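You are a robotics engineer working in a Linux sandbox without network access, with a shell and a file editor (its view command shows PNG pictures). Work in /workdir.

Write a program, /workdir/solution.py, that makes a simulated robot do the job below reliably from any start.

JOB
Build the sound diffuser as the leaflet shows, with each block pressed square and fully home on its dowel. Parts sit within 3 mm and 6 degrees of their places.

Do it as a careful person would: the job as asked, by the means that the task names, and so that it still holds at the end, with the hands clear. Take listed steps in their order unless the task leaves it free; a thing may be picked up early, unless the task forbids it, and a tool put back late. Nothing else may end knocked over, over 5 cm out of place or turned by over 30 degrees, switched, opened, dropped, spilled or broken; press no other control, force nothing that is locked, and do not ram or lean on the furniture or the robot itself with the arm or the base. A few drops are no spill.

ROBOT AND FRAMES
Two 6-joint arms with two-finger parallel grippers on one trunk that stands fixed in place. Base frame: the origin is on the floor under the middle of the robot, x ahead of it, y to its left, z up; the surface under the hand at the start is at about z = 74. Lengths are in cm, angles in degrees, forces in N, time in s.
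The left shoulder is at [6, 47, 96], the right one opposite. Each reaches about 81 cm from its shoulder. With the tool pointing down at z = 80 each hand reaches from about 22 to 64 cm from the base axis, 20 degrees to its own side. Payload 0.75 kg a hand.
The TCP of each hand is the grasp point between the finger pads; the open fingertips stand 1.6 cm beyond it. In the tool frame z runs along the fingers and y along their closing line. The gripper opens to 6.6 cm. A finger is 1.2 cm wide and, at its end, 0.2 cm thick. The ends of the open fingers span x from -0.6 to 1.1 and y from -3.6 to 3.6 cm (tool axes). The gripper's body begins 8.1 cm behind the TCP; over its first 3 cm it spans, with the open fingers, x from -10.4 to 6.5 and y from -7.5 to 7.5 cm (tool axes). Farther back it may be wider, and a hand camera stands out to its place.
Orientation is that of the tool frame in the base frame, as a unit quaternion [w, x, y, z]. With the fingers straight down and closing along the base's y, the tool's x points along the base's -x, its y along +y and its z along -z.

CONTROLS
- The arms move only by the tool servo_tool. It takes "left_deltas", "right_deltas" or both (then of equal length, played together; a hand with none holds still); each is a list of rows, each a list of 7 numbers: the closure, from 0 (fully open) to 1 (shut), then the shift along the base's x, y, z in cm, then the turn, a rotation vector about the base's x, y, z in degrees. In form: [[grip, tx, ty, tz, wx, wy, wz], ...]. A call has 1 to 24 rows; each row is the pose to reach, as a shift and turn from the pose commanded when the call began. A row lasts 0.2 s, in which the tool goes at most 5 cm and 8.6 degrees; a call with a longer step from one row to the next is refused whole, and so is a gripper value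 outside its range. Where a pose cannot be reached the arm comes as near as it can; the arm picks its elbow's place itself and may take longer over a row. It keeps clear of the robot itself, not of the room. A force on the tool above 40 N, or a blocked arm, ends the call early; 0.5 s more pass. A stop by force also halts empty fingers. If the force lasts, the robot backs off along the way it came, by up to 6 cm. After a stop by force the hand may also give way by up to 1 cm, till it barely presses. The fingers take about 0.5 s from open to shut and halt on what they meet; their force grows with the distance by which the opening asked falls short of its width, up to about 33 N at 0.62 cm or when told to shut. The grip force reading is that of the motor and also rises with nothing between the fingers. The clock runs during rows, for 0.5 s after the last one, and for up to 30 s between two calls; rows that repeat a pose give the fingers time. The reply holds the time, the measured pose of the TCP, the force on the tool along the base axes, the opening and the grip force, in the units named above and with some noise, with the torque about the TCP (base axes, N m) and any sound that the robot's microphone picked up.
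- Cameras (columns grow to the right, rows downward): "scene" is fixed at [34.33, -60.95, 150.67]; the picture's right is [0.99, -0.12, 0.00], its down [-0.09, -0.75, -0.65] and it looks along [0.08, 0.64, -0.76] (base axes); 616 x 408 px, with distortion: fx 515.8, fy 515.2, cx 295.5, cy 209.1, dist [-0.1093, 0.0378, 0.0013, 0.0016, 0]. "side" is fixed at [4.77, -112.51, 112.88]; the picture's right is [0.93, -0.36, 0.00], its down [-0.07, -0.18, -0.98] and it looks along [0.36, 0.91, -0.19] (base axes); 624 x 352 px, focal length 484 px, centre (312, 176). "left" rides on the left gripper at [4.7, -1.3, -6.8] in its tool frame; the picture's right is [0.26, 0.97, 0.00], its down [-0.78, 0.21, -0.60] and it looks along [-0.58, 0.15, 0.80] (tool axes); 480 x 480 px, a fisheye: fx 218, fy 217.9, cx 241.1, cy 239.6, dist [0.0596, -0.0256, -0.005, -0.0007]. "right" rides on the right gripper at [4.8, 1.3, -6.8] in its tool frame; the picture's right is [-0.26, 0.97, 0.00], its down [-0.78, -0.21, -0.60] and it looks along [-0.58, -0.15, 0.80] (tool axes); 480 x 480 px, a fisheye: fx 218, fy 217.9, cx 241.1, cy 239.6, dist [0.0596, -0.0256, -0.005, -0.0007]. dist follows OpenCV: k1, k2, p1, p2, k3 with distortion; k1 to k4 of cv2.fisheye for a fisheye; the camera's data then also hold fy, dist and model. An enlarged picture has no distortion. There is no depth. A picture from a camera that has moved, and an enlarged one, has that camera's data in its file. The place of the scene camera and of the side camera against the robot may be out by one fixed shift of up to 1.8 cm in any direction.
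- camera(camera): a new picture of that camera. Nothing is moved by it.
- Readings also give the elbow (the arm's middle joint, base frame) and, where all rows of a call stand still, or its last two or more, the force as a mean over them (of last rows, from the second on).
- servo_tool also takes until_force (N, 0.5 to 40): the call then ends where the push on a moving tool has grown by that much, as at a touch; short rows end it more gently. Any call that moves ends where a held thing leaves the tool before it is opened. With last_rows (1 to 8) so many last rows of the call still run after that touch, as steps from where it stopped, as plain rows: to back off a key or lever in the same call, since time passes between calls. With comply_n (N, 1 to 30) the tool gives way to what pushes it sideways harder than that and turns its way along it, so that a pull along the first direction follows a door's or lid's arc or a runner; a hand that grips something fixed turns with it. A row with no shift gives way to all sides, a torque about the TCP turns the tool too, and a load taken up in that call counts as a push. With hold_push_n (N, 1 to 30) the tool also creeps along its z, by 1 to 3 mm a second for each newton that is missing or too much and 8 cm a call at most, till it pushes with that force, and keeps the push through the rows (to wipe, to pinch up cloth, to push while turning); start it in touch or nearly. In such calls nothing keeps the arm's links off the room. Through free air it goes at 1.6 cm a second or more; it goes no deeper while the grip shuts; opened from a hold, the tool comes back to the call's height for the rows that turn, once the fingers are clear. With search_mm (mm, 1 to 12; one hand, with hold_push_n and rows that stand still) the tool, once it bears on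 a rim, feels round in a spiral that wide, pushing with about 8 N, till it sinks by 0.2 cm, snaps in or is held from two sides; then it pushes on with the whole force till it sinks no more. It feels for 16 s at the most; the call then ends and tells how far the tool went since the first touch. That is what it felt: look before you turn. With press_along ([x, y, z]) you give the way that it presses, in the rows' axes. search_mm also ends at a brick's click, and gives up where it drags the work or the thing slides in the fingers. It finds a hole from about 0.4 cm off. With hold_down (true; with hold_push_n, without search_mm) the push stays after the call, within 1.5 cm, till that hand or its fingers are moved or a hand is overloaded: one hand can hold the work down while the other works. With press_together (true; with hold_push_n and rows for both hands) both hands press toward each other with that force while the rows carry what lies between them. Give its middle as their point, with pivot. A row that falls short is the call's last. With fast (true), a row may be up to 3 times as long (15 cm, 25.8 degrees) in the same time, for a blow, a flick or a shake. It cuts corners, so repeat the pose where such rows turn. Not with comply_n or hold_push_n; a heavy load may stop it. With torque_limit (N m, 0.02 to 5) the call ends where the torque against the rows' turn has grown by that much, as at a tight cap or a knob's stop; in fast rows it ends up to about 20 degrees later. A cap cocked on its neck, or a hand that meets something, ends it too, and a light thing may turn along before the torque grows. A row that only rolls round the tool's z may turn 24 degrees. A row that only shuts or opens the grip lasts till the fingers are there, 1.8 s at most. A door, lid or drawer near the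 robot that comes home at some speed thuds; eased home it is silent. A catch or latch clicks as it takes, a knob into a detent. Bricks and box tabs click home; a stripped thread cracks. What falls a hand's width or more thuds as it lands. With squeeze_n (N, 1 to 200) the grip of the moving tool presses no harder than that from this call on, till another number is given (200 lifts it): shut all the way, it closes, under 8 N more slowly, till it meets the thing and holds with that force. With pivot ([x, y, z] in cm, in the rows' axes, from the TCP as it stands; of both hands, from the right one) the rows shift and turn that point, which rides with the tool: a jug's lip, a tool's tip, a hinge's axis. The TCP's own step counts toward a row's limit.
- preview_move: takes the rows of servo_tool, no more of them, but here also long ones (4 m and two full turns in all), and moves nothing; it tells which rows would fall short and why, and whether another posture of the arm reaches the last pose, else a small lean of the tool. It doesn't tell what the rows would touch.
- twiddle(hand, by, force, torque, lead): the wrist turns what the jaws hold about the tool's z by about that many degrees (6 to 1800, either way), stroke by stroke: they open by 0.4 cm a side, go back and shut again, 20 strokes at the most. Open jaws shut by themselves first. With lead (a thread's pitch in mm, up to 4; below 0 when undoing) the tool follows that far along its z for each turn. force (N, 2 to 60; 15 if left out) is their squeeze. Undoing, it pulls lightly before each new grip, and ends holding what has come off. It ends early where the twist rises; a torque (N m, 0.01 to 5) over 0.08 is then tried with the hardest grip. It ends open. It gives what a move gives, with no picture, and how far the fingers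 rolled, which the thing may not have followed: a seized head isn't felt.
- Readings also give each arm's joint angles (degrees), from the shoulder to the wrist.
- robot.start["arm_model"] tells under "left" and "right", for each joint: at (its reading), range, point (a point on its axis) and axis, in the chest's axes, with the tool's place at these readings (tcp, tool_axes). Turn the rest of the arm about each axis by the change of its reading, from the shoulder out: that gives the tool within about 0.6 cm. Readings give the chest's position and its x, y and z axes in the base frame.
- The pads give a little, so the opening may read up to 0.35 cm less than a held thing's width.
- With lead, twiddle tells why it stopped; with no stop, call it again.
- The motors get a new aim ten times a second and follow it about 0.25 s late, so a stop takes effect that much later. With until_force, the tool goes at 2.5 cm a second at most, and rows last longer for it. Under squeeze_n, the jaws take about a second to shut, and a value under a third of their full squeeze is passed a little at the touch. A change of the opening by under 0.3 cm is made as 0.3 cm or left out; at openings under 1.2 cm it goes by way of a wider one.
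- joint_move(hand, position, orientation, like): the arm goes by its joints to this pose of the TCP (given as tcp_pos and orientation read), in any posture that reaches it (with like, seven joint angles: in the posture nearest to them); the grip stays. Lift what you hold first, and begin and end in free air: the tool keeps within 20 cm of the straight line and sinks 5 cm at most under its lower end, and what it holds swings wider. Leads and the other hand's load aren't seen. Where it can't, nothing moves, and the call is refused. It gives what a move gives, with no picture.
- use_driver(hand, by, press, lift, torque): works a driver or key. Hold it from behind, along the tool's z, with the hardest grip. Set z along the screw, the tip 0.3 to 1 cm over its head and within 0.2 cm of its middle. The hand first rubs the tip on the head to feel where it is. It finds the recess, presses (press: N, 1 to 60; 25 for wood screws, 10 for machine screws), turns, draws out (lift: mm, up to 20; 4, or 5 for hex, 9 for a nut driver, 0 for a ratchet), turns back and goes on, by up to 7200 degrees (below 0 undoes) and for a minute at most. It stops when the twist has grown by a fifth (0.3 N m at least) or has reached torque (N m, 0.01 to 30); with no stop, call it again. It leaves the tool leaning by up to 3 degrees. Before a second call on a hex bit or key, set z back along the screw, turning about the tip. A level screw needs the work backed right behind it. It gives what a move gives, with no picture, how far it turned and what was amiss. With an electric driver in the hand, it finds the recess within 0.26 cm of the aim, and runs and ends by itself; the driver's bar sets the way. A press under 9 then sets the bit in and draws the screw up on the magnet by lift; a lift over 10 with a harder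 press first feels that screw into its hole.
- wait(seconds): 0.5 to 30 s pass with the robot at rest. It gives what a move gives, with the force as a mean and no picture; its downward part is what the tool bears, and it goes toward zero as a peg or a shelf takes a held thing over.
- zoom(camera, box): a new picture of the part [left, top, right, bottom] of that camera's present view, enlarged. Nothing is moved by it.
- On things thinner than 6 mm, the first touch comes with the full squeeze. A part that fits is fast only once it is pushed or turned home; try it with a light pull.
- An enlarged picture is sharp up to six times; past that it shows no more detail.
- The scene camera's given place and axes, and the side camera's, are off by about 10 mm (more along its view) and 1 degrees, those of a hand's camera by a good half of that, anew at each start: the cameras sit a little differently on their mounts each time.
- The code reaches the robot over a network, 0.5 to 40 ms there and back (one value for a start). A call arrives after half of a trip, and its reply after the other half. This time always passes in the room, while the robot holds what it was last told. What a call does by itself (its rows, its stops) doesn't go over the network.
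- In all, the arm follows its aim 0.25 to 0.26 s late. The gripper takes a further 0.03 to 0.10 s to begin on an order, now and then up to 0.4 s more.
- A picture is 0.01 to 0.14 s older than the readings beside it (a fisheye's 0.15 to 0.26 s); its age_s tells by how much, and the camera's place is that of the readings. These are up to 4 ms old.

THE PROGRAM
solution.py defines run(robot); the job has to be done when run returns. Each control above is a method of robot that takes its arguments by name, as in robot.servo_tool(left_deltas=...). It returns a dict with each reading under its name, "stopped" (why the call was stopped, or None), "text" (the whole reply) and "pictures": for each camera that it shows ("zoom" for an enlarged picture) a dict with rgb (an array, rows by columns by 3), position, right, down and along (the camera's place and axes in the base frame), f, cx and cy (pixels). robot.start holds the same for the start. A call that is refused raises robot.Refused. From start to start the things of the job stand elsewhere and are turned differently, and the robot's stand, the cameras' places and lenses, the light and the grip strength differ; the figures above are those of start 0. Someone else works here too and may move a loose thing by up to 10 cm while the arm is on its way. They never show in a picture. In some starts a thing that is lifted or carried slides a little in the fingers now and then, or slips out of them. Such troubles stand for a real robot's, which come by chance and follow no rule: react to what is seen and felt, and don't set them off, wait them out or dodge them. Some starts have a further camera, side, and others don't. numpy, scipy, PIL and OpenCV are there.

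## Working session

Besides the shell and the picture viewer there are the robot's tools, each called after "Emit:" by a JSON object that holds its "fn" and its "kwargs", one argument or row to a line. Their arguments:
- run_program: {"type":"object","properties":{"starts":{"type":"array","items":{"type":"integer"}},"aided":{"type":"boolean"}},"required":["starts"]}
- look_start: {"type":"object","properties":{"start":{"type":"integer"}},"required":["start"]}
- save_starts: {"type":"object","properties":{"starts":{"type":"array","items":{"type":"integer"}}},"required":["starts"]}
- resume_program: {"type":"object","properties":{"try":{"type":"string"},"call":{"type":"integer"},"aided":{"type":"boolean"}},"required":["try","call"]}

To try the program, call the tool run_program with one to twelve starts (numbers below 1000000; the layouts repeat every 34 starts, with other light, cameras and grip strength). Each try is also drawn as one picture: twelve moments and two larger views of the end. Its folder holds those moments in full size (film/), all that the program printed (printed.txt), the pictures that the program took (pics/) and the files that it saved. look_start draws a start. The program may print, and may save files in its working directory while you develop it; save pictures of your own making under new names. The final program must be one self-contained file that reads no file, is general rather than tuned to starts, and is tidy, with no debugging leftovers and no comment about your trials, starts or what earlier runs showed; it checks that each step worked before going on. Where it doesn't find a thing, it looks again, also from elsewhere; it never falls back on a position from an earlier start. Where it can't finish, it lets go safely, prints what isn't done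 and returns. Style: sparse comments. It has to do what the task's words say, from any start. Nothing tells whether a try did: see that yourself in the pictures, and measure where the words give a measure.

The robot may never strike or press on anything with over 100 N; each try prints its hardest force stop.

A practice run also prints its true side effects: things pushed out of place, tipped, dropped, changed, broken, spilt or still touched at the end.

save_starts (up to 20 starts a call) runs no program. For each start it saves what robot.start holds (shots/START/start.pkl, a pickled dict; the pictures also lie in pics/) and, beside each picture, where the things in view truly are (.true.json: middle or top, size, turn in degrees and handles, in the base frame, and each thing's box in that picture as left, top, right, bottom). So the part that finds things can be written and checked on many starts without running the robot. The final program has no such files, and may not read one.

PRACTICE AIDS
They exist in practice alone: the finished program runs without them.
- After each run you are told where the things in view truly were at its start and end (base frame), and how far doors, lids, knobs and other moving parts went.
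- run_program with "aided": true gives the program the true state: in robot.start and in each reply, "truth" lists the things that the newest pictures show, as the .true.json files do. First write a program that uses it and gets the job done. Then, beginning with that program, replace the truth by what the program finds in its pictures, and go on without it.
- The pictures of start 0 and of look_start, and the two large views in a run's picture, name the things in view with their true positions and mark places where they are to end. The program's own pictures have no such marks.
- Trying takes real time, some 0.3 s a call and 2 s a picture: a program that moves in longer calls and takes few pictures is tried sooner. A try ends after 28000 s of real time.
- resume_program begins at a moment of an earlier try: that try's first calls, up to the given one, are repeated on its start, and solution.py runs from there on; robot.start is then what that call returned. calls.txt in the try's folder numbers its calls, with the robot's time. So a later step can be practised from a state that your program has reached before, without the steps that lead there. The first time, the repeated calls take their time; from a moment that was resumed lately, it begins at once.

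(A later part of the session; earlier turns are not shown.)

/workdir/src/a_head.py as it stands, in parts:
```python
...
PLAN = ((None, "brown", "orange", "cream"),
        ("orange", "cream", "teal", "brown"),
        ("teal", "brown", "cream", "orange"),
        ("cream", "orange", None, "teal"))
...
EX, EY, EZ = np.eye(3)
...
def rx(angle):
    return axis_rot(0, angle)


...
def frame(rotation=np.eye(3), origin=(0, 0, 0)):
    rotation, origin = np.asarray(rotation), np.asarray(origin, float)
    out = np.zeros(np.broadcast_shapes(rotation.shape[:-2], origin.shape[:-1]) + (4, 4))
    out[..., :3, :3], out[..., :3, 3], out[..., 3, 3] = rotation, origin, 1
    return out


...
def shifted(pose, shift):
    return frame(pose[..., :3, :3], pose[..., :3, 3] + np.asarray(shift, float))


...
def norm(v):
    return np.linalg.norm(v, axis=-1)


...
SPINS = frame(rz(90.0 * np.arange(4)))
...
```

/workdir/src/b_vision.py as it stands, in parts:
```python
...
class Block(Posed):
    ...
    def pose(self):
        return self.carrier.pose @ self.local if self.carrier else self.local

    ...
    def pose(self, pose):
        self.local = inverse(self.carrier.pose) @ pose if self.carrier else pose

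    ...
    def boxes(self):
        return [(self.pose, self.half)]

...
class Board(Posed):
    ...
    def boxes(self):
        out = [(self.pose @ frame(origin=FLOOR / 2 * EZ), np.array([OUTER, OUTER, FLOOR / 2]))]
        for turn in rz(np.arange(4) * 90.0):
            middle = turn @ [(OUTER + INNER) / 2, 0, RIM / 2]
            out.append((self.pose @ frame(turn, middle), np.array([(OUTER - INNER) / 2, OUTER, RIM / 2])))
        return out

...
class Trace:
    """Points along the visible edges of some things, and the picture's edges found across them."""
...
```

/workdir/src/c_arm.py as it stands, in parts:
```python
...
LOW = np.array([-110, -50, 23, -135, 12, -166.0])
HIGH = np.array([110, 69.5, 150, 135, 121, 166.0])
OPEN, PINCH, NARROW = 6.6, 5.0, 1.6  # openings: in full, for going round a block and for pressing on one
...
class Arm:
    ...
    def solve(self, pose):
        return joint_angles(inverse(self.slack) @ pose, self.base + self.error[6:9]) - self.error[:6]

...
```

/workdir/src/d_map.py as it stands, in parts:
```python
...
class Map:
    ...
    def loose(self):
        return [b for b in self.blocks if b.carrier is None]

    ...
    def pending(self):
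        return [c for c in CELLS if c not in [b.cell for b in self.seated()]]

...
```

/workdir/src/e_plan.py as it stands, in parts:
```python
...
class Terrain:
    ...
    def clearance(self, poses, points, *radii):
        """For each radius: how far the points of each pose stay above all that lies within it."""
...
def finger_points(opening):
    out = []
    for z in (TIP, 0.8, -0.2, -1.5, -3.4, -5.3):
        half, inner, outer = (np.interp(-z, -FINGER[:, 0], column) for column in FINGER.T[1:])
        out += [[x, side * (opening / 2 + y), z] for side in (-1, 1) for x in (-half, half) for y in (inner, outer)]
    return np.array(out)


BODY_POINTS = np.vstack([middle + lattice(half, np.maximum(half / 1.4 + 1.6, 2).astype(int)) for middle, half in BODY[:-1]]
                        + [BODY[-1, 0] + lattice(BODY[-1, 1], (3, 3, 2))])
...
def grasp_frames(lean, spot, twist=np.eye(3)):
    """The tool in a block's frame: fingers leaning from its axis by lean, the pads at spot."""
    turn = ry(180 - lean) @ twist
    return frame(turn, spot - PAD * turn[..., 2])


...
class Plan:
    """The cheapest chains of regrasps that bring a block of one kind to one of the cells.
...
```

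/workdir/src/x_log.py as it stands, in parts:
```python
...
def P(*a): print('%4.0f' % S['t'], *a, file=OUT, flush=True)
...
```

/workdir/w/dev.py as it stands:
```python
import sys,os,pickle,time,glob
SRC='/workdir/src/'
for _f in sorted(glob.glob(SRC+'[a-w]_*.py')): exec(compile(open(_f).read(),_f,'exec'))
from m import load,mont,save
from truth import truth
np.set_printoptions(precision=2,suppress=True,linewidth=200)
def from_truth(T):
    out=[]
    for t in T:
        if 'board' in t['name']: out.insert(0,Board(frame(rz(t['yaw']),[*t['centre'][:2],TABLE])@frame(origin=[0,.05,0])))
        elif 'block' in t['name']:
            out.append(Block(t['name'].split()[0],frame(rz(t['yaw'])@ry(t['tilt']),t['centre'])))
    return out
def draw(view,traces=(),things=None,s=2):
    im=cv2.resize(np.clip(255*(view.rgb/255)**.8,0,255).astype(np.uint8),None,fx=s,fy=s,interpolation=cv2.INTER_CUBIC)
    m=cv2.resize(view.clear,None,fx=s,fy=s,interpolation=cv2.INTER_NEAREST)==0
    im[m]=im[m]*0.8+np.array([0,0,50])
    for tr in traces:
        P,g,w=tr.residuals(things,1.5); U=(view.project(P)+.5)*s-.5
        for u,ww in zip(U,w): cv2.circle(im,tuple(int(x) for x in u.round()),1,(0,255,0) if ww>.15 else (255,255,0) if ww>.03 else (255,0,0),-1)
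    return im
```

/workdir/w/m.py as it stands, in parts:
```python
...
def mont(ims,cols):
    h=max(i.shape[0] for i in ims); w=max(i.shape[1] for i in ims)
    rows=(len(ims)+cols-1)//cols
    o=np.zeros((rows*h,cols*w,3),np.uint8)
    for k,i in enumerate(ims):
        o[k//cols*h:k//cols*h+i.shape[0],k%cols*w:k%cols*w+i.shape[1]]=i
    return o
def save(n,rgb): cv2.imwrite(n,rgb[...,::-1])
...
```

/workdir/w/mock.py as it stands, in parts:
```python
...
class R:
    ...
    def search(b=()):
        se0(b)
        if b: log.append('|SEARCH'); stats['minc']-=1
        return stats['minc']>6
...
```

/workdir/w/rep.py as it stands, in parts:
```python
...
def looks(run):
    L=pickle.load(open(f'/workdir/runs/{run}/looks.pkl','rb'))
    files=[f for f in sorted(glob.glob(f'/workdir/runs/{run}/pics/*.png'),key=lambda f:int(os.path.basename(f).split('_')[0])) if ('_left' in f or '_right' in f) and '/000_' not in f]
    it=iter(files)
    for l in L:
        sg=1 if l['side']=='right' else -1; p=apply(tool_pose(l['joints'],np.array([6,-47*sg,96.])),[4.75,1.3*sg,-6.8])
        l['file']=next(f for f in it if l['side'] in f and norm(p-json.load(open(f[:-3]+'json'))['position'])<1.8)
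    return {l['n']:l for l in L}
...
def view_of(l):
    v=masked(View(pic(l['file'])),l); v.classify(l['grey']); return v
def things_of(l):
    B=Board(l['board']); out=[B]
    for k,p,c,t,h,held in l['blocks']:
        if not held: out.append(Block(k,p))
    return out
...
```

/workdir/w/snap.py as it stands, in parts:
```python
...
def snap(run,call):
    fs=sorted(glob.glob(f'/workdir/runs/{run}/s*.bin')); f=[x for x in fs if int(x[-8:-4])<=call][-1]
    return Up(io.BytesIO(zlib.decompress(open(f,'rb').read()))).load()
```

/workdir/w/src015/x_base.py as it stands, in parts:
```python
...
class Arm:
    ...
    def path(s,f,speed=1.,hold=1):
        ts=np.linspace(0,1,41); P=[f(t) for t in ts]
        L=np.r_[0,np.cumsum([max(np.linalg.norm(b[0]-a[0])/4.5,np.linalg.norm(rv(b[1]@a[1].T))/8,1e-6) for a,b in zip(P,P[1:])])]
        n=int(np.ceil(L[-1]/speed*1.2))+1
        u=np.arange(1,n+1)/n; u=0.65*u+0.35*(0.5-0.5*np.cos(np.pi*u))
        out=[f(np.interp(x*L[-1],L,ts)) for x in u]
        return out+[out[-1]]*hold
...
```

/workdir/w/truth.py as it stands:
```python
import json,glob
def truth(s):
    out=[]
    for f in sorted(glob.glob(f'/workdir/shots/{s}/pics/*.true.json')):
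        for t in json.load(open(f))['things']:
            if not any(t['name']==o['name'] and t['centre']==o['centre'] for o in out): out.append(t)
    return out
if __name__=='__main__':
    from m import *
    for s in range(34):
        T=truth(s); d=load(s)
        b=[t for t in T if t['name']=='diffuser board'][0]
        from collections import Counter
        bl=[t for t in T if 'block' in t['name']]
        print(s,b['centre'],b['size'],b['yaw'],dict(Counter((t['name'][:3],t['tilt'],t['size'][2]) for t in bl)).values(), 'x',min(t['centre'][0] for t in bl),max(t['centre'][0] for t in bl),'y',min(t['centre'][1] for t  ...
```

```bash
cd /workdir/w; grep -v SEARCH ../runs/023_start23/out.txt | awk '$1>=1255' | cut -c1-200; cat snap.py
```

```text
1256       line miss [-0.01  0.09  0.17]
1259    v218 c787 r n14 sup 0.88/524 slack 0.04/0.07
1259 FETCH  right brown(43.6,-11.2,80.0) cost 0.4 tilt 15 open 5.0 hole 8.0 q [46. 32. 85. -9. 54. 48.]
1262    v219 c789 r n14 sup 0.92/574 slack 0.03/0.07
1264    v220 c791 r n14 sup 0.91/516 slack 0.03/0.06
1266       line miss [-0.06 -0.03 -0.19]
1268       gap 3.93
1269    v221 c795 r n14 sup 0.89/408 slack 0.02/0.06 load 0.99 [0. 0. 0.]
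1269 SEAT (2, 1) brown right tilt 15 q [ 26.  14. 110.   3.  41.  -2.]
1273    v222 c797 r n14 sup 0.85/521 slack 0.03/0.10 load 0.94 [-0.01  0.    0.21] err [-0.11 -0.01 11.04 -0.4   0.05 -0.12]
1275       line miss [-0.06  0.01 -0.18] at [0.05 0.09 9.42]
1275    v223 c799 r n14 sup 0.87/516 slack 0.04/0.07 load 0.92 [-0.    0.    0.04] err [ 0.03  0.06  9.43 -0.26  0.02  0.11]
1280       line miss [ 0.01  0.02 -0.06] at [0.06 0.2  8.09]
1281       line miss [ 0.01 -0.11 -0.01] at [ 0.27 -0.09  6.59]
1285       line miss [ 0.07 -0.03  0.05] at [ 0.21 -0.04  5.19]
1287       line miss [0.08 0.04 0.11] at [-0.15 -0.06  3.71]
1291       line miss [ 0.07 -0.    0.12] at [-0.12 -0.08  2.27]
1292       line miss [-0.08  0.05 -0.1 ] at [-0.07 -0.04  2.  ]
1292    v224 c812 r n14 sup 0.86/620 slack 0.01/0.12 load 0.85 [ 0.03 -0.02  0.37] err [-0.03 -0.08  1.98 -0.36 -0.    0.08]
1297       line miss [ 0.    0.04 -0.  ] at [-0.03 -0.01  0.65]
1298       line miss [0.03 0.05 0.03] at [-0.02  0.05  0.13]
1298    v225 c817 r n14 sup 0.86/663 slack 0.03/0.06 load 0.91 [ 0.02 -0.01  0.21] err [ 0.01  0.02  0.11 -0.3  -0.29 -0.41]
1300       press 14  F [ 3.5  1.9 16.2] miss [ 0.04 -0.03 -0.13] at [ 0.05 -0.01 -0.02]
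1302       press 2  F [-2.3 -1.6  4.4] miss [-0.01  0.03  0.01] at [ 0.02 -0.   -0.01]
1304    v226 c822 r n14 sup 0.91/763 slack 0.03/0.15
1304 SECURE brown(45.1,-27.2,82.0) [ 0.02  0.01 -0.04 -0.45 -0.13 -0.45]
1307    v227 c825 r n14 sup 0.86/779 slack 0.02/0.06
1309       line miss [0.08 0.03 0.02]
1313       bear True 4.7 [-2.6 -2.5  0.4] stopped in row 15 (right hand): the force on the tool changed by as much as was asked; the miss [ 0.06  0.01 -0.04]
1315    v228 c830 r n14 sup 0.86/900 slack 0.04/0.04
1315    fixed [ 0.01 -0.03 -0.05 -0.71 -0.   -0.38]
1315 FETCH  right brown(37.2,-40.6,76.0) cost 3.0 tilt 0 open 5.0 hole 8.0 q [ 10.  20. 128.   5.  32.  68.]
1321    v229 c833 r n14 sup 0.69/327 slack 0.04/0.11 board(47.8,-28.1,74.0)0.4 cream(46.9,-30.9,77.5)0.3
1324    v230 c835 r n14 sup 0.75/258 slack 0.04/0.13 board(47.8,-28.1,74.0)0.4
1326       line miss [0.01 0.01 0.03]
1327       gap 3.93
1328    v231 c839 r n14 sup 0.51/147 slack 0.06/0.08 load 0.80 [0. 0. 0.] board(47.8,-28.1,74.0)0.4
1328 PLACE lying [ 36.76 -15.08] 0 tilt 1
1339    v232 c842 r n14 sup 0.70/147 slack 0.04/0.02 load 0.97 [ 0.04 -0.04  0.35]
1341       line miss [-0.03  0.    0.18]
1344    v233 c846 r n14 sup 0.83/332 slack 0.04/0.09
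1348 END cpu 100 steps 156 pending [(0, 1), (1, 3)]
from rep import *
import io,zlib
class Up(pickle.Unpickler):
    def persistent_load(s,n): return None if n in('robot','troubles') else globals()[n]
def snap(run,call):
    fs=sorted(glob.glob(f'/workdir/runs/{run}/s*.bin')); f=[x for x in fs if int(x[-8:-4])<=call][-1]
    return Up(io.BytesIO(zlib.decompress(open(f,'rb').read()))).load()
```

```bash
cd /workdir/w; awk '$1>=400 && $1<=440' ../runs/023_start17/out.txt | cut -c1-220 | head -30; echo; awk '$1>=410 && $1<=440 || $1>=775 && $1<=840' ../runs/023_start21/out.txt | cut -c1-220
```

```text
 400    drop cream(67.2,-34.1,75.5)
 400    v072 c242 r n14 sup 0.86/579 slack 0.12/0.19 +cream(67.4,-34.0,75.5)
 400 SECURE cream(49.0,-30.3,77.6) [-0.04 -0.09  0.03 -0.23  0.22  0.42]
 403    v073 c245 r n14 sup 0.88/408 slack 0.11/0.08
 404       line miss [ 0.01 -0.14 -0.01]
 408       bear True 4.9 [-3.2 -1.1 -0.1] stopped in row 16 (right hand): the force on the tool changed by as much as was asked; the miss [ 0.02 -0.14 -0.01]
 411    v074 c251 r n14 sup 0.95/533 slack 0.07/0.15
 411    fixed [-0.03 -0.03  0.   -0.15  0.3   0.48]
 411 FETCH  right cream(67.4,-34.0,75.5) cost 7.0 tilt 24 open 6.6 hole 5.2 q [ 15.  52.  67. -13.  38.  20.]
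 418    v075 c255 r n14 sup 0.97/141 slack 0.12/0.13
 420    v076 c257 r n14 sup 0.81/181 slack 0.05/0.10
 422       line miss [-0.01  0.08 -0.07]
 424       gap 3.97
 426 TROUBLE stopped in row 6 (right hand): the held thing left the tool; the commanded pose is now the measured one gap 0.0 [2.5 0.4 0.5]
 426    drop cream(67.1,-34.2,82.0)
 428    v077 c263 r n14 sup 0.87/105 slack 0.03/0.05 +cream(68.0,-34.1,75.5)
 428 SEARCH 0 [3, 3, 4, 3] board 2.5
 432    v078 c267 r n14 sup 0.85/281 slack 0.07/0.12
 432 UNBLOCK cream inf
 432 NUDGE cream(68.0,-34.2,75.5)
 432 SEARCH 0 [4, 3, 4, 3] board 2.5
 437    v079 c269 r n14 sup 0.96/366 slack 0.06/0.13
 437 UNBLOCK cream inf
 437 NUDGE cream(68.0,-34.2,75.5)
 437 SEARCH 0 [4, 3, 4, 3] board 2.5
 439    v080 c271 r n14 sup 0.93/355 slack 0.04/0.04
 439 UNBLOCK cream inf
 439 NUDGE cream(68.0,-34.2,75.5)
 439 SEARCH 0 [4, 3, 4, 3] board 2.5

 411       line miss [ 0.05 -0.04  0.02]
 414       bear True 8.3 [1.8 1.5 4.8] stopped in row 16 (right hand): the force on the tool changed by as much as was asked; the miss [ 0.08 -0.05  0.01]
 417    v071 c247 r n14 sup 0.95/293 slack 0.02/0.03
 417    fixed [ 0.04 -0.02 -0.   -0.01 -0.57  0.57]
 417 FETCH  left cream(57.4,18.7,75.5) cost 0.9 tilt 30 open 5.0 hole 8.0 q [-37.  52.  70.  34.  50. -86.]
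 429    v072 c252 l n14 sup 0.94/254 slack 0.01/0.11
 431    v073 c254 l n14 sup 0.96/252 slack 0.05/0.09
 433       line miss [ 1.01 -0.93  2.21]
 433 TROUBLE the hand met something on its way down gap 5.05 [-9.5  5.1 19.1]
 435    drop cream(57.4,18.7,75.5)
 435    v074 c257 l n14 sup 0.95/242 slack 0.07/0.13 +cream(58.1,18.4,75.5)
 435 FETCH  left cream(58.1,18.4,75.5) cost 0.9 tilt 30 open 5.0 hole 5.2 q [-37.  53.  67.  34.  50. -84.]
 436    v075 c259 l n14 sup 0.98/257 slack 0.06/0.08
 438    v076 c261 l n14 sup 0.96/241 slack 0.05/0.09
 440       line miss [ 0.32 -0.22 -0.4 ]
 777    v142 c483 r n14 sup 0.89/588 slack 0.07/0.11
 777    fixed [-0.03 -0.05 -0.12 -0.25 -0.12  0.39]
 777 FETCH  left teal(36.1,21.1,76.0) cost 1.9 tilt 45 open 5.0 hole 8.0 q [-59.  48.  86.  32.  80.  33.]
 788    v143 c487 l n14 sup 0.98/254 slack 0.02/0.16
 790    v144 c489 l n14 sup 0.99/270 slack 0.03/0.17
 792       line miss [ 0.6  -0.32 -0.89]
 793       gap 3.94
 795    v145 c493 l n14 sup 0.97/173 slack 0.03/0.15 load 1.00 [0. 0. 0.]
 795 SEAT (2, 0) teal left tilt 44 q [-55.  55.  58. -38.  30.  55.]
 802    v146 c496 l n14 sup 0.90/389 slack 0.09/0.10 load 0.99 [-0.01  0.02 -0.16] err [ 0.17  0.79  3.83  0.41  1.67 -0.01]
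 804       line miss [ 0.25 -0.44 -0.49] at [0.33 0.37 3.12]
 804    v147 c498 l n14 sup 0.82/406 slack 0.12/0.19 load 0.98 [-0.    0.    0.15] err [0.41 0.39 3.19 0.63 1.21 0.25]
 808       line miss [ 0.83 -0.54  1.23] at [0.57 0.96 3.38]
 813       press 6 sway F [-6.3  8.   0.1] miss [-0.28 -0.13 -1.12] at [-0.09 -0.14  2.27]
 815       line miss [ 0.73 -0.47  1.  ] at [0.56 0.71 3.1 ]
 815    v148 c504 l n14 sup 0.90/411 slack 0.04/0.11 load 0.98 [-0.1   0.12 -4.98] err [ 0.67  0.73  3.04  3.22 -4.87  0.09]
 815 TROUBLE the block or the board has shifted gap 3.89 [ 3.5 -5.5  1.5]
 816    v149 c506 l n14 sup 0.87/426 slack 0.05/0.11 load 0.96 [-0.    0.01 -0.25]
 816 SEAT (2, 0) teal left tilt 39 q [-55.  58.  51. -29.  39.  43.]
 819    v150 c508 l n14 sup 0.86/357 slack 0.03/0.08 load 0.96 [ 0.01 -0.01 -0.08] err [ 0.26  0.11  3.96  0.03  1.69 -0.19]
 820       line miss [ 0.68 -0.3  -0.11] at [0.27 0.81 3.5 ]
 820    v151 c510 l n14 sup 0.89/372 slack 0.04/0.08 load 0.99 [-0.    0.    0.05] err [0.29 0.83 3.51 0.55 0.62 0.85]
 825       line miss [ 0.77 -0.49  1.04] at [0.51 0.92 3.18]
 830       press 6 sway F [-9.3 13.   0.8] miss [ 0.46 -0.07 -0.53] at [-0.02  0.61  2.67]
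 834       press 11 sway F [ 6.4 -8.2 16.3] miss [ 0.31 -0.38 -1.35] at [0.28 0.41 1.33]
 836       line miss [ 0.4  -0.47 -0.83] at [0.45 0.34 1.28]
 836    v152 c517 l n14 sup 0.89/388 slack 0.04/0.07 load 0.97 [ 0.01 -0.31  5.44] err [ 0.27  0.35  1.49 -0.06  6.79  0.63]
 836 TROUBLE the block or the board has shifted gap 3.89 [ 12.3 -17.1  -3.1]
 838    v153 c519 l n14 sup 0.83/399 slack 0.02/0.07 load 0.98 [-0.03 -0.06  2.54]
 838 SEAT (2, 0) teal left tilt 47 q [-54.  55.  61. -47.  29.  62.]
 840    v154 c521 l n14 sup 0.85/390 slack 0.02/0.06 load 0.99 [-0.01  0.01  0.11] err [0.08 0.49 3.55 0.27 2.03 0.37]
```

```bash
cd /workdir/w; cat > t3.py <<'E'
from snap import *
for run in sorted(glob.glob('/workdir/runs/02[123]_start*')):
    run=os.path.basename(run); J=snap(run,9999)
    print(run,*['%s %s %s'%(a.side[0],a.lag[0],a.lag[1]) for a in J.arms])
E
python t3.py | sed 's/  */ /g'; head -c 1500 ../runs/023_start21/calls.txt; ls ../runs/023_start21 | grep -v '^s[0-9]'
```

```text
021_start2 r [0.23 2.57 1.1 0.09 0.28 0.17] [-0.16 0.22 0.06 -0.2 -0.35 -0.11] l [ 0.33 2.84 0.25 -0.34 0.7 0.72] [-0.45 0.85 -0.59 -0.7 0.44 0.09]
021_start3 r [0.16 2.98 0.69 0.3 0.26 0.29] [-0.17 0.46 -0.06 -0.16 -0.11 -0.28] l [ 0.07 2.62 0.55 0.34 0.18 -0.11] [-0.23 0.32 -0.07 0.07 -0.24 -0.2 ]
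021_start35 r [0.19 2.66 0.74 0.46 0.29 0.19] [-0.2 0.3 -0.06 -0.19 -0.21 -0.31] l [0.33 2.83 0.65 0.35 0.2 0.24] [-0.2 0.86 0.23 0.24 -0.57 -0.45]
021_start5 r [0.1 2.72 0.66 0.03 0.21 0.22] [-0.11 0.41 -0.01 -0.38 -0.14 -0.07] l [0.15 2.59 0.48 0.31 0.24 0.17] [-0.16 0.6 -0.27 -0.03 -0.23 -0.18]
021_start6 r [0.16 2.6 0.83 0.08 0.55 0.18] [-0.16 0.36 -0.35 -0.18 -0.16 -0.14] l [0.14 2.61 0.7 0.17 0.06 0.11] [-0.26 0.23 -0.12 -0.06 -0.18 -0.15]
021_start7 r [0.04 2.38 0.84 0.11 0.21 0.23] [-0.18 0.39 0.06 -0.24 -0.2 -0.3 ] l [ 0.23 2.77 0.26 -0.19 -0.04 0.67] [-0.13 0.63 -0.18 -0.67 -0.15 0.27]
022_start10 r [0.18 2.65 0.69 0.37 0.28 0.36] [-0.11 0.22 -0.02 -0.08 -0.06 -0.09] l [0.23 3.01 0.56 0.64 0.13 0.56] [-0.22 0.93 -0.2 -0.28 -0.42 -0.5 ]
022_start11 r [0.17 2.95 0.62 0.36 0.29 0.25] [-0.14 0.39 -0.19 -0.16 -0.04 -0.27] l [ 0.07 2.7 0.2 0.69 0.5 -0.18] [-0.39 0.6 -0.37 0.22 -0.24 -0.67]
022_start12 r [ 0.07 2.66 0.69 -0.03 0.01 0.11] [-0.09 0.42 -0.06 -0.31 -0.15 0.04] l [0.21 2.69 0.78 0.22 0.2 0.2 ] [-0.19 0.52 -0.2 -0.22 -0.22 -0.22]
022_start13 r [ 0.14 2.54 0.89 -0.01 0.48 0.26] [-0.18 0.23 -0.09 -0.27 -0.31 -0.15] l [0.18 2.45 0.71 0.19 0.2 0.3 ] [-0.14 0.5 -0.12 -0.24 -0.34 -0.13]
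022_start14 r [0.15 2.62 0.82 0.31 0.37 0.13] [-0.23 0.21 -0.08 -0.14 -0.21 -0.18] l [ 0.4 3.12 -0. 0.59 0.55 0.3 ] [ 0.03 0.78 -0.69 0.13 0.03 -0.52]
022_start16 r [-0.07 3.21 0.02 -0.06 0.49 0.68] [-0.14 0.67 -0.61 -0.66 -0.1 -0.04] l [0.14 2.83 0.82 0.17 0.16 0.28] [-0.06 0.41 0.03 -0.29 -0.12 -0.21]
023_start17 r [0.17 2.52 0.93 0.1 0.29 0.35] [-0.12 0.3 -0.01 -0.34 -0.3 -0.15] l [ 0.16 2.34 1.02 0.08 -0.04 0.26] [-0.13 0.23 0.14 -0.01 -0.4 -0.19]
023_start18 r [0.18 2.82 0.89 0.01 0.28 0.04] [-0.2 0.39 -0.14 -0.31 -0.37 -0.22] l [0.19 2.44 0.97 0.1 0.17 0.09] [ 0.06 0.05 0.12 -0.09 -0.21 -0.44]
023_start19 r [ 0.33 2.75 0.1 -0.15 0.25 0.54] [-0.18 0.62 -0.31 -0.41 -0.45 0.18] l [0.16 2.67 0.76 0.36 0.15 0.21] [-0.22 0.38 0.12 -0.2 -0.29 -0.21]
023_start20 r [0.08 3.25 0.03 0.01 0.85 0.52] [-0.4 0.93 -0.57 -0.2 -0.06 -0.03] l [0.12 2.91 0.58 0.24 0.27 0.05] [-0.19 0.53 -0.03 -0.2 -0.06 -0.13]
023_start21 r [0.15 2.53 0.51 0.14 0.42 0.2 ] [-0.16 0.41 -0.16 -0.21 -0.08 -0.17] l [0.2 2.68 0.58 0.09 0.23 0.38] [-0.2 0.49 -0.2 -0.14 -0.13 -0.08]
023_start22 r [0.19 2.54 0.65 0.28 0.22 0.1 ] [-0.17 0.4 -0.14 -0.1 -0.09 -0.29] l [0.29 2.56 0.34 0.15 0.12 0.42] [-0.13 0.66 -0.28 -0.05 -0.19 0.04]
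023_start23 r [0.11 2.35 0.69 0.22 0.23 0.12] [-0.15 0.02 -0.02 -0.03 -0.21 -0.28] l [0.32 3.11 0.23 0.35 0.47 0.42] [-0.17 0.92 -0.42 -0.25 0.06 -0.46]
023_start24 r [0.14 2.76 0.57 0.07 0.3 0.15] [-0.26 0.47 -0.23 -0.32 -0.11 0.03] l [0.19 2.75 0.4 0.06 0.21 0.31] [-0.14 0.55 0.09 -0.37 -0.08 -0.17]
1 0.8 s joint_move
2 4.0 s servo_tool
3 4.8 s joint_move
4 9.5 s servo_tool
5 9.5 s camera
6 10.5 s zoom
7 10.5 s zoom
8 10.6 s zoom
9 13.1 s servo_tool
10 13.2 s camera
11 17.3 s servo_tool
12 17.4 s camera
13 21.2 s servo_tool
14 21.3 s camera
15 21.8 s zoom
16 24.5 s servo_tool
17 24.5 s camera
18 25.0 s zoom
19 29.4 s servo_tool
20 29.4 s camera
21 29.8 s zoom
22 33.9 s servo_tool
23 33.9 s camera
24 34.5 s zoom
25 34.6 s zoom
26 34.6 s zoom
27 34.6 s zoom
28 39.2 s servo_tool
29 43.8 s servo_tool
30 48.9 s servo_tool
31 49.0 s camera
32 49.9 s zoom
33 52.5 s servo_tool
34 52.5 s camera
35 52.9 s zoom
36 56.7 s servo_tool
37 56.7 s camera
38 60.6 s servo_tool
39 60.6 s camera
40 61.1 s zoom
41 63.9 s servo_tool
42 63.9 s camera
43 68.6 s servo_tool
44 68.6 s camera
45 73.1 s servo_tool
46 73.1 s camera
47 79.5 s servo_tool
48 84.0 s servo_tool
49 85.0 s servo_tool
50 88.5 s servo_tool
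51 88.5 s camera
52 90.5 s servo_tool
53 90.6 s camera
54 92.5 s servo_tool
55 94.0 s servo_tool
56 95.7 s servo_tool
57 95.8 s camera
58 99.3 s servo_tool
59 99.3 s camera
60 101.2 s servo_tool
61 103.0 s servo_tool
62 104.8 s servo_tool
63 104.8 s camera
64 108.7 s servo_tool
65 108.7 s camera
66 110.7 s servo_tool
67 110.7 s camera
68 112.7 s servo_tool
69 114.3 s servo_tool
70 116.0 s servo_tool
71 116.1 s camera
72 120.3 s servo_tool
73 124.0 s servo_tool
74 124.0 s camera
75 126.1 s servo_tool
76 127.9 s servo_tool
77 129.6 s servo_tool
78 129.6 s camera
79 133.2 s servo_tool
80 133.3 calls.txt
film
film.png
looks.pkl
out.txt
pics
printed.txt
solution.py
```

```bash
cd /workdir/w; cat > t4.py <<'E'
import sys,re,numpy as np
for run in sys.argv[1:]:
    side='?'; o={'l':[], 'r':[]}
    for l in open(f'/workdir/runs/{run}/out.txt'):
        m=re.search(r' v\d+ c\d+ (\w) ',l)
        if m: side=m[1]; fresh=True
        if 'line miss' in l and fresh:
            v=np.array(re.search(r'\[(.*?)\]',l)[1].split(),float); o[side].append('%s:%d'%(l[:4].strip(),np.linalg.norm(v)*10)); fresh=False
        if 'TROUBLE stopped' in l: o[side].append('STOP')
        if 'bear' in l: o[side].append('B')
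    for s in 'lr': print(run,s,' '.join(o[s]))
E
python t4.py 023_start21 023_start22 023_start20; awk '$1>=300 && $1<=380' ../runs/023_start21/out.txt | cut -c1-200
```

```text
023_start21 l 165:0 174:1 295:3 307:2 433:26 440:5 451:4 517:26 524:7 538:6 602:27 625:7 634:6 700:8 713:7 792:11 804:7 808:15 820:7 825:13 842:6 847:15 865:7 870:17 886:9 891:13 913:11 984:12 994:15 1003:8 1101:31 1120:25 1132:30 1140:32 1150:25 1165:8 1178:14 1185:16 STOP 1371:1 1389:1 1467:2 1486:1
023_start21 r 92:0 101:1 113:1 126:1 137:1 146:1 191:1 STOP 218:1 237:2 258:4 278:3 325:1 STOP 351:0 380:1 393:2 398:0 411:0 B 468:4 477:1 480:0 484:0 498:1 B 556:2 566:0 569:1 583:0 B 652:1 662:0 666:0 680:0 B 734:0 742:2 747:1 752:5 770:0 B 932:0 942:1 946:1 952:0 966:1 B 1023:1 1037:3 1050:1 1060:1 1063:0 1068:1 1081:0 B 1205:1 1213:2 1218:1 1230:0 1244:1 B 1262:1 1276:1 1292:0 1301:0 1305:1 1314:5 1332:0 B 1408:2 1416:1 1420:0 1431:0 1444:0 B 1505:0 1515:2 1519:1 1528:5 1546:1 B 1564:0 1582:2 1594:4 1602:2 1607:1 1623:1 1636:0 B 1653:0 1668:1 1684:0 1695:1 1700:0 1716:1 1729:0 B 1749:2 1765:1 1776:0 1786:2 1789:1 1805:0 1817:0 B
023_start22 l 212:1 224:1 353:2 361:2 363:5 381:2 B 395:1 404:6 477:1 485:1 560:3 567:0 635:4 650:5 654:1 660:0 701:4 716:3 819:2 836:5 906:6 918:4 922:10 946:13 950:8 973:7 978:6 1003:6 STOP 1098:2 1115:2 1189:1 1205:3
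023_start22 r 93:0 108:2 120:1 128:1 142:3 154:1 168:3 192:1 244:1 STOP 263:4 273:2 291:2 STOP 326:0 421:3 433:2 437:9 454:2 B 501:0 514:2 519:2 524:2 537:2 B 583:1 591:1 594:5 611:1 B 681:1 B 738:1 747:1 751:1 755:0 768:1 B 787:3 799:3 855:0 865:0 870:1 874:1 886:0 B 1023:1 1031:2 1036:1 1047:0 1059:1 B 1134:3 1144:2 1149:2 1158:1 1170:2 B 1224:2 1234:3 1237:1 1248:1 1260:0 B 1275:3 1288:3 1299:1 1315:1 1319:0 1330:1 1342:0 B 1360:2 1372:1 1382:0 1394:2 1399:1 1412:1 1424:0 B 1443:0 1462:2 1472:1 1485:3 1489:0 1505:0 1517:1 B 1536:1 1549:1 1565:1 1578:1 1589:1 1601:2 1605:2 1620:2 1631:0 B
023_start20 l 88:0 97:1 109:1 124:2 139:2 158:1 174:0 188:2 207:0 217:1 228:1 238:2 248:0 257:1 271:3 280:1 292:1 301:1 317:1 336:2 351:5 STOP 372:0 392:3 407:0 412:5 429:1 B 444:0 452:2 455:2 460:5 477:1 B 492:0 508:2 513:7 531:2 B 586:3 595:1 599:1 611:0 B 627:1 648:3 652:0 658:0 670:0 B 742:2 B 761:2 779:2 794:1 811:1 816:0 820:6 837:0 B 853:1 874:1 887:1 904:1 908:0 918:2 930:1 B 1073:1 B 1090:1 1108:2 1124:1 1138:2 1143:1 1152:0 1166:0 B 1269:1 1278:0 1282:1 1291:1 1303:1 B 1357:4 1371:1 1374:0 1388:5 1405:0 B 1467:10 1476:2 1480:1 1495:1 1508:2 B 1523:2 1534:0 1588:3 1601:0 1605:2 1622:0 1635:1 B
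023_start20 r 556:0 568:0 696:0 711:1 716:1 721:0 956:4 966:5 984:4 1004:4 1016:3 1034:8 1038:3 1050:3 1188:57 1203:9 1216:5 1232:6 1250:5 1322:6 1337:8 1431:6 1447:7 1552:10 1568:9
 306    v053 c179 l n14 sup 0.92/211 slack 0.09/0.10 load 0.93 [ 0.02 -0.03 -0.23]
 307       line miss [ 0.17 -0.11  0.13]
 310    v054 c183 l n14 sup 0.89/355 slack 0.09/0.08
 310 SLIDE right [-16. -22.   0.] 0.76 tilt 15 from [58.44  3.98] -80.9129489339699
 321    v055 c187 r n14 sup 0.84/313 slack 0.09/0.07
 323    v056 c189 r n14 sup 0.83/209 slack 0.04/0.09
 325       line miss [-0.1  -0.06 -0.15]
 326       gap 0.75
 330 TROUBLE stopped in row 14 (right hand): the held thing left the tool; the commanded pose is now the measured one gap 0.0 [-0.5 -0.5 -0.5]
 332    v057 c195 r n14 sup 0.87/292 slack 0.04/0.09
 332 SEARCH 0 [4, 3, 4, 3] board 0.8
 337    v058 c199 r n14 sup 0.86/347 slack 0.07/0.21
 337 SLIDE right [ -9. -14.   0.] 0.76 tilt 0 from [51.74 -4.09] -77.76557427166175
 347    v059 c203 r n14 sup 0.87/197 slack 0.07/0.08
 349    v060 c205 r n14 sup 0.88/159 slack 0.06/0.09
 351       line miss [-0.06 -0.05 -0.03]
 352       gap 0.75
 357       line miss [-0.1   0.06 -0.03]
 360 SEARCH 0 [4, 3, 4, 3] board -0.5
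 363    v061 c213 r n14 sup 0.88/287 slack 0.08/0.19
 363 SEARCH 1 [4, 3, 4, 3] board 0.8
 366    v062 c215 r n14 sup 0.90/344 slack 0.05/0.13
 366 FETCH  right cream(36.0,2.9,75.5) cost 0.4 tilt 15 open 5.0 hole 8.0 q [58. 49. 70.  3. 45. -1.]
 376    v063 c218 r n14 sup 0.94/303 slack 0.05/0.17
 378    v064 c220 r n14 sup 0.96/292 slack 0.04/0.11
 380       line miss [ 0.   -0.1  -0.06]
```

```bash
cd /workdir/w; cat > show.py <<'E'
from rep import *
run=sys.argv[1]; L=looks(run); ims=[]
ns=[int(a) for a in sys.argv[2:]]
for n in ns:
    l=L[n]; v=view_of(l); T=things_of(l)
    tr=Trace(v,T,[b for t in T for b in t.boxes()],3)
    ims.append(draw(v,[tr],T,s=2 if len(ns)<3 else 1))
save('a.png',mont(ims,3 if len(ns)>2 else 2))
E
python show.py 023_start23 229 231
```

```text
(no output)
```

View /workdir/w/a.png

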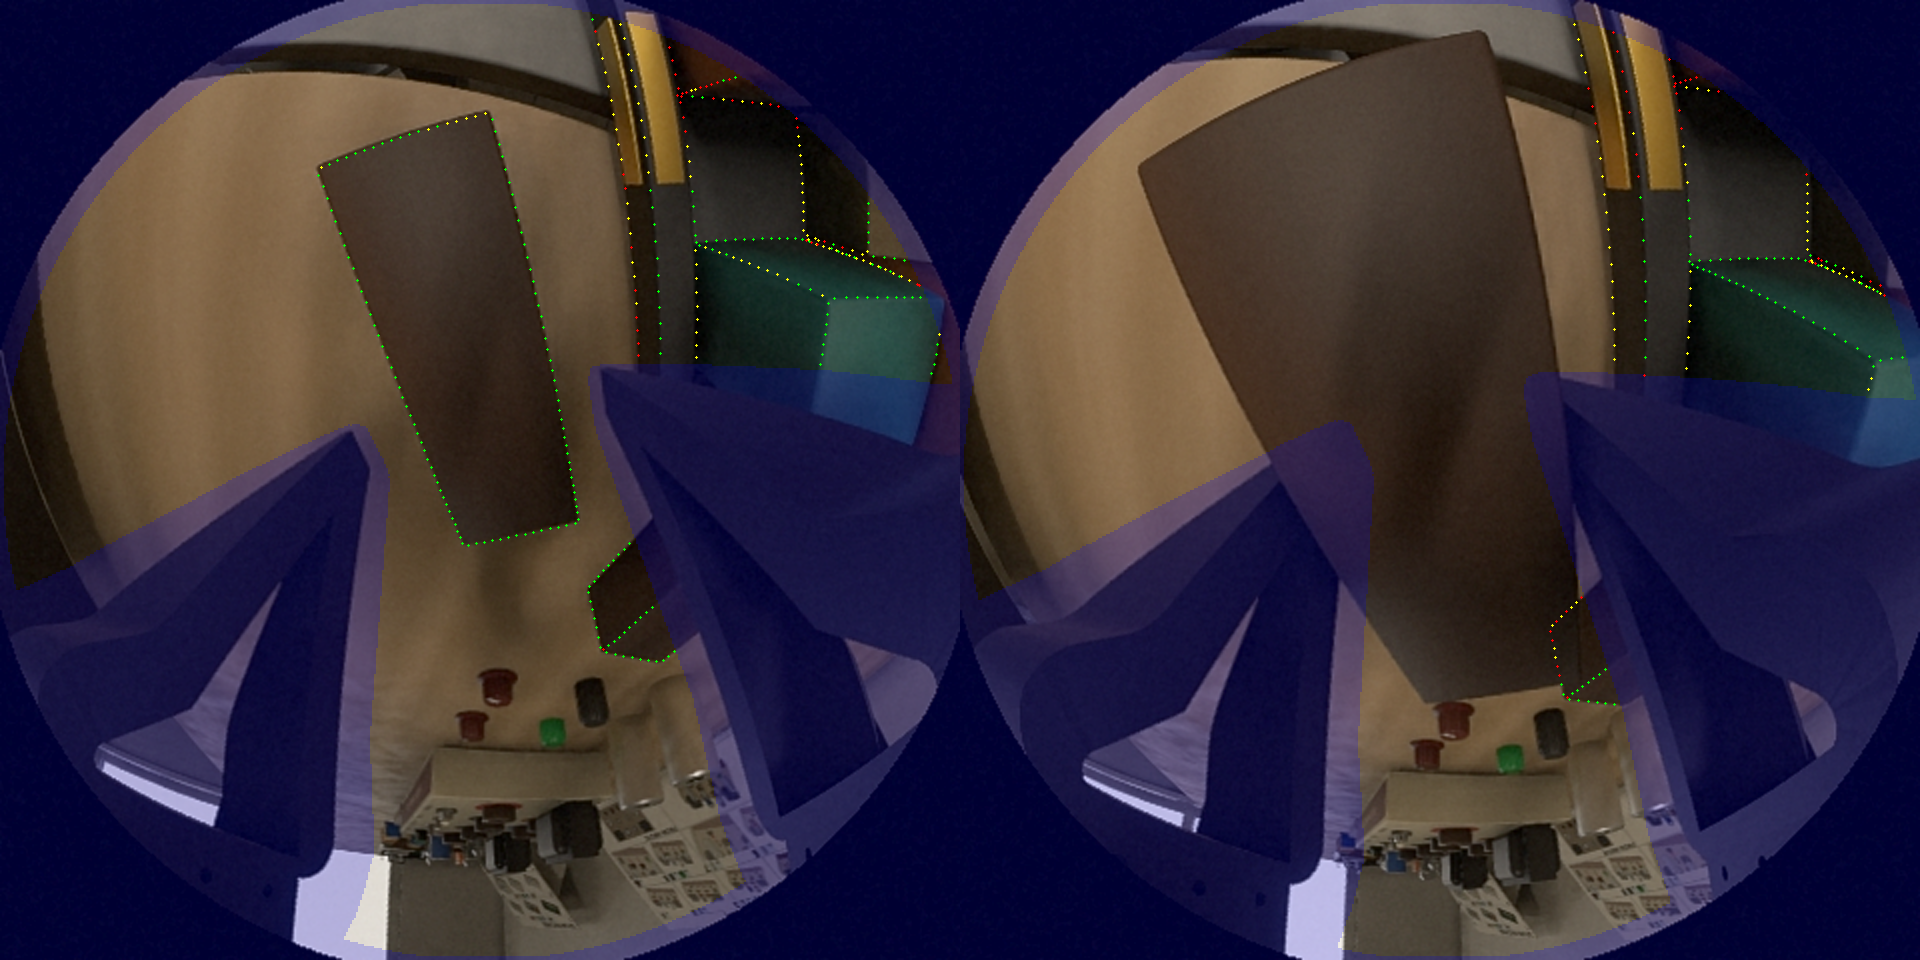

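```bash
cd /workdir/w; cat > t3.py <<'E'
from snap import *
import dev
J=snap('023_start17',270); W=J.world; print(W.bounds)
b=[b for b in W.loose() if b.kind=='cream'][0]; print(b.pose,b.hole_odds,len(b.failures))
cells=[c for c in W.pending() if PLAN[c[0]][c[1]]=='cream']; P=Plan(W,'cream',cells)
for a in J.arms: print(a.side,[(int(c[0]),c[1],round(h,1)) for c,h in zip(P.classes,P.held[a]) if h<np.inf])
a=J.arms[0]; T=P.terrain
for lean in (-60,-45,-30,-15,0,15,30,45,60):
    g=SPINS@grasp_frames(np.array([lean]),np.array([[0,0,.55*np.sign(b.pose[2,2])]]))[0]; tools=b.pose@g
    if b.pose[2,2]<0: tools=b.pose@frame(rx(180))@g
    for t in tools:
        q=a.solve(t); q2=a.solve(shifted(t,4*EZ))
        if (np.minimum(q-LOW,HIGH-q).min()>-8): print(lean,q.round(),q2.round(),T.clearance(t[None],finger_points(PINCH),.25).ravel(),T.clearance(t[None],BODY_POINTS,1.).ravel())
E
python t3.py | sed 's/np.float64//g'; python show.py 023_start17 75 78
```

```text
((-62.5), (23.25), (67.12612897706254))
[[  1.    -0.03  -0.    68.03]
 [  0.03   1.     0.   -34.16]
 [  0.    -0.     1.    75.5 ]
 [  0.     0.     0.     1.  ]] 8.0 0
right [(-180, (-0.55), (4.4)), (-165, (-0.55), (4.4)), (-150, (-0.55), (4.5)), (-135, (-0.55), (3.2)), (-120, (-0.55), (2.8)), (-105, (-0.55), (2.7)), (-90, (-0.55), (2.7)), (-90, (0.55), (2.7)), (-75, (0.55), (2.7)), (-60, (0.55), (2.8)), (-45, (0.55), (1.4)), (-30, (0.55), (1.2)), (-15, (0.55), (0.7)), (0, (0.55), (0.1)), (15, (0.55), (0.1)), (30, (0.55), (0.4)), (45, (0.55), (1.3)), (60, (0.55), (2.8)), (75, (0.55), (2.7)), (90, (-0.55), (2.7)), (90, (0.55), (2.7)), (105, (-0.55), (2.7)), (120, (-0.55), (2.8)), (135, (-0.55), (3.1)), (150, (-0.55), (4.5)), (165, (-0.55), (4.4))]
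left [(-180, (-0.55), (4.5)), (-165, (-0.55), (4.5)), (-150, (-0.55), (4.5)), (-135, (-0.55), (3.6)), (-120, (-0.55), (2.9)), (-105, (-0.55), (2.9)), (-90, (-0.55), (3.0)), (-90, (0.55), (2.9)), (-75, (0.55), (2.8)), (-60, (0.55), (2.8)), (-45, (0.55), (1.5)), (-30, (0.55), (1.3)), (-15, (0.55), (1.2)), (0, (0.55), (1.2)), (15, (0.55), (1.2)), (30, (0.55), (1.2)), (45, (0.55), (1.4)), (60, (0.55), (2.8)), (75, (0.55), (2.8)), (90, (-0.55), (2.8)), (90, (0.55), (2.8)), (105, (-0.55), (2.8)), (120, (-0.55), (2.9)), (135, (-0.55), (3.3)), (150, (-0.55), (4.5)), (165, (-0.55), (4.5))]
-45 [  16.   49.   84.  -71.    9. -100.] [  16.   44.   85.  -52.   11. -119.] [-2.34] [-3.26]
-30 [  14.   52.   70.  -14.   29. -157.] [  14.   48.   70.  -13.   33. -159.] [-2.59] [2.46]
-15 [  13.   62.   46.   -5.   57. -166.] [  13.   58.   45.   -5.   62. -166.] [-2.81] [-1.77]
15 [13. 62. 46. -5. 57. 14.] [13. 58. 45. -5. 62. 14.] [-2.81] [-4.75]
30 [ 14.  52.  70. -14.  29.  23.] [ 14.  48.  70. -13.  33.  21.] [-2.59] [0.26]
45 [ 16.  49.  84. -71.   9.  80.] [ 16.  44.  85. -52.  11.  61.] [-2.34] [-2.28]
```

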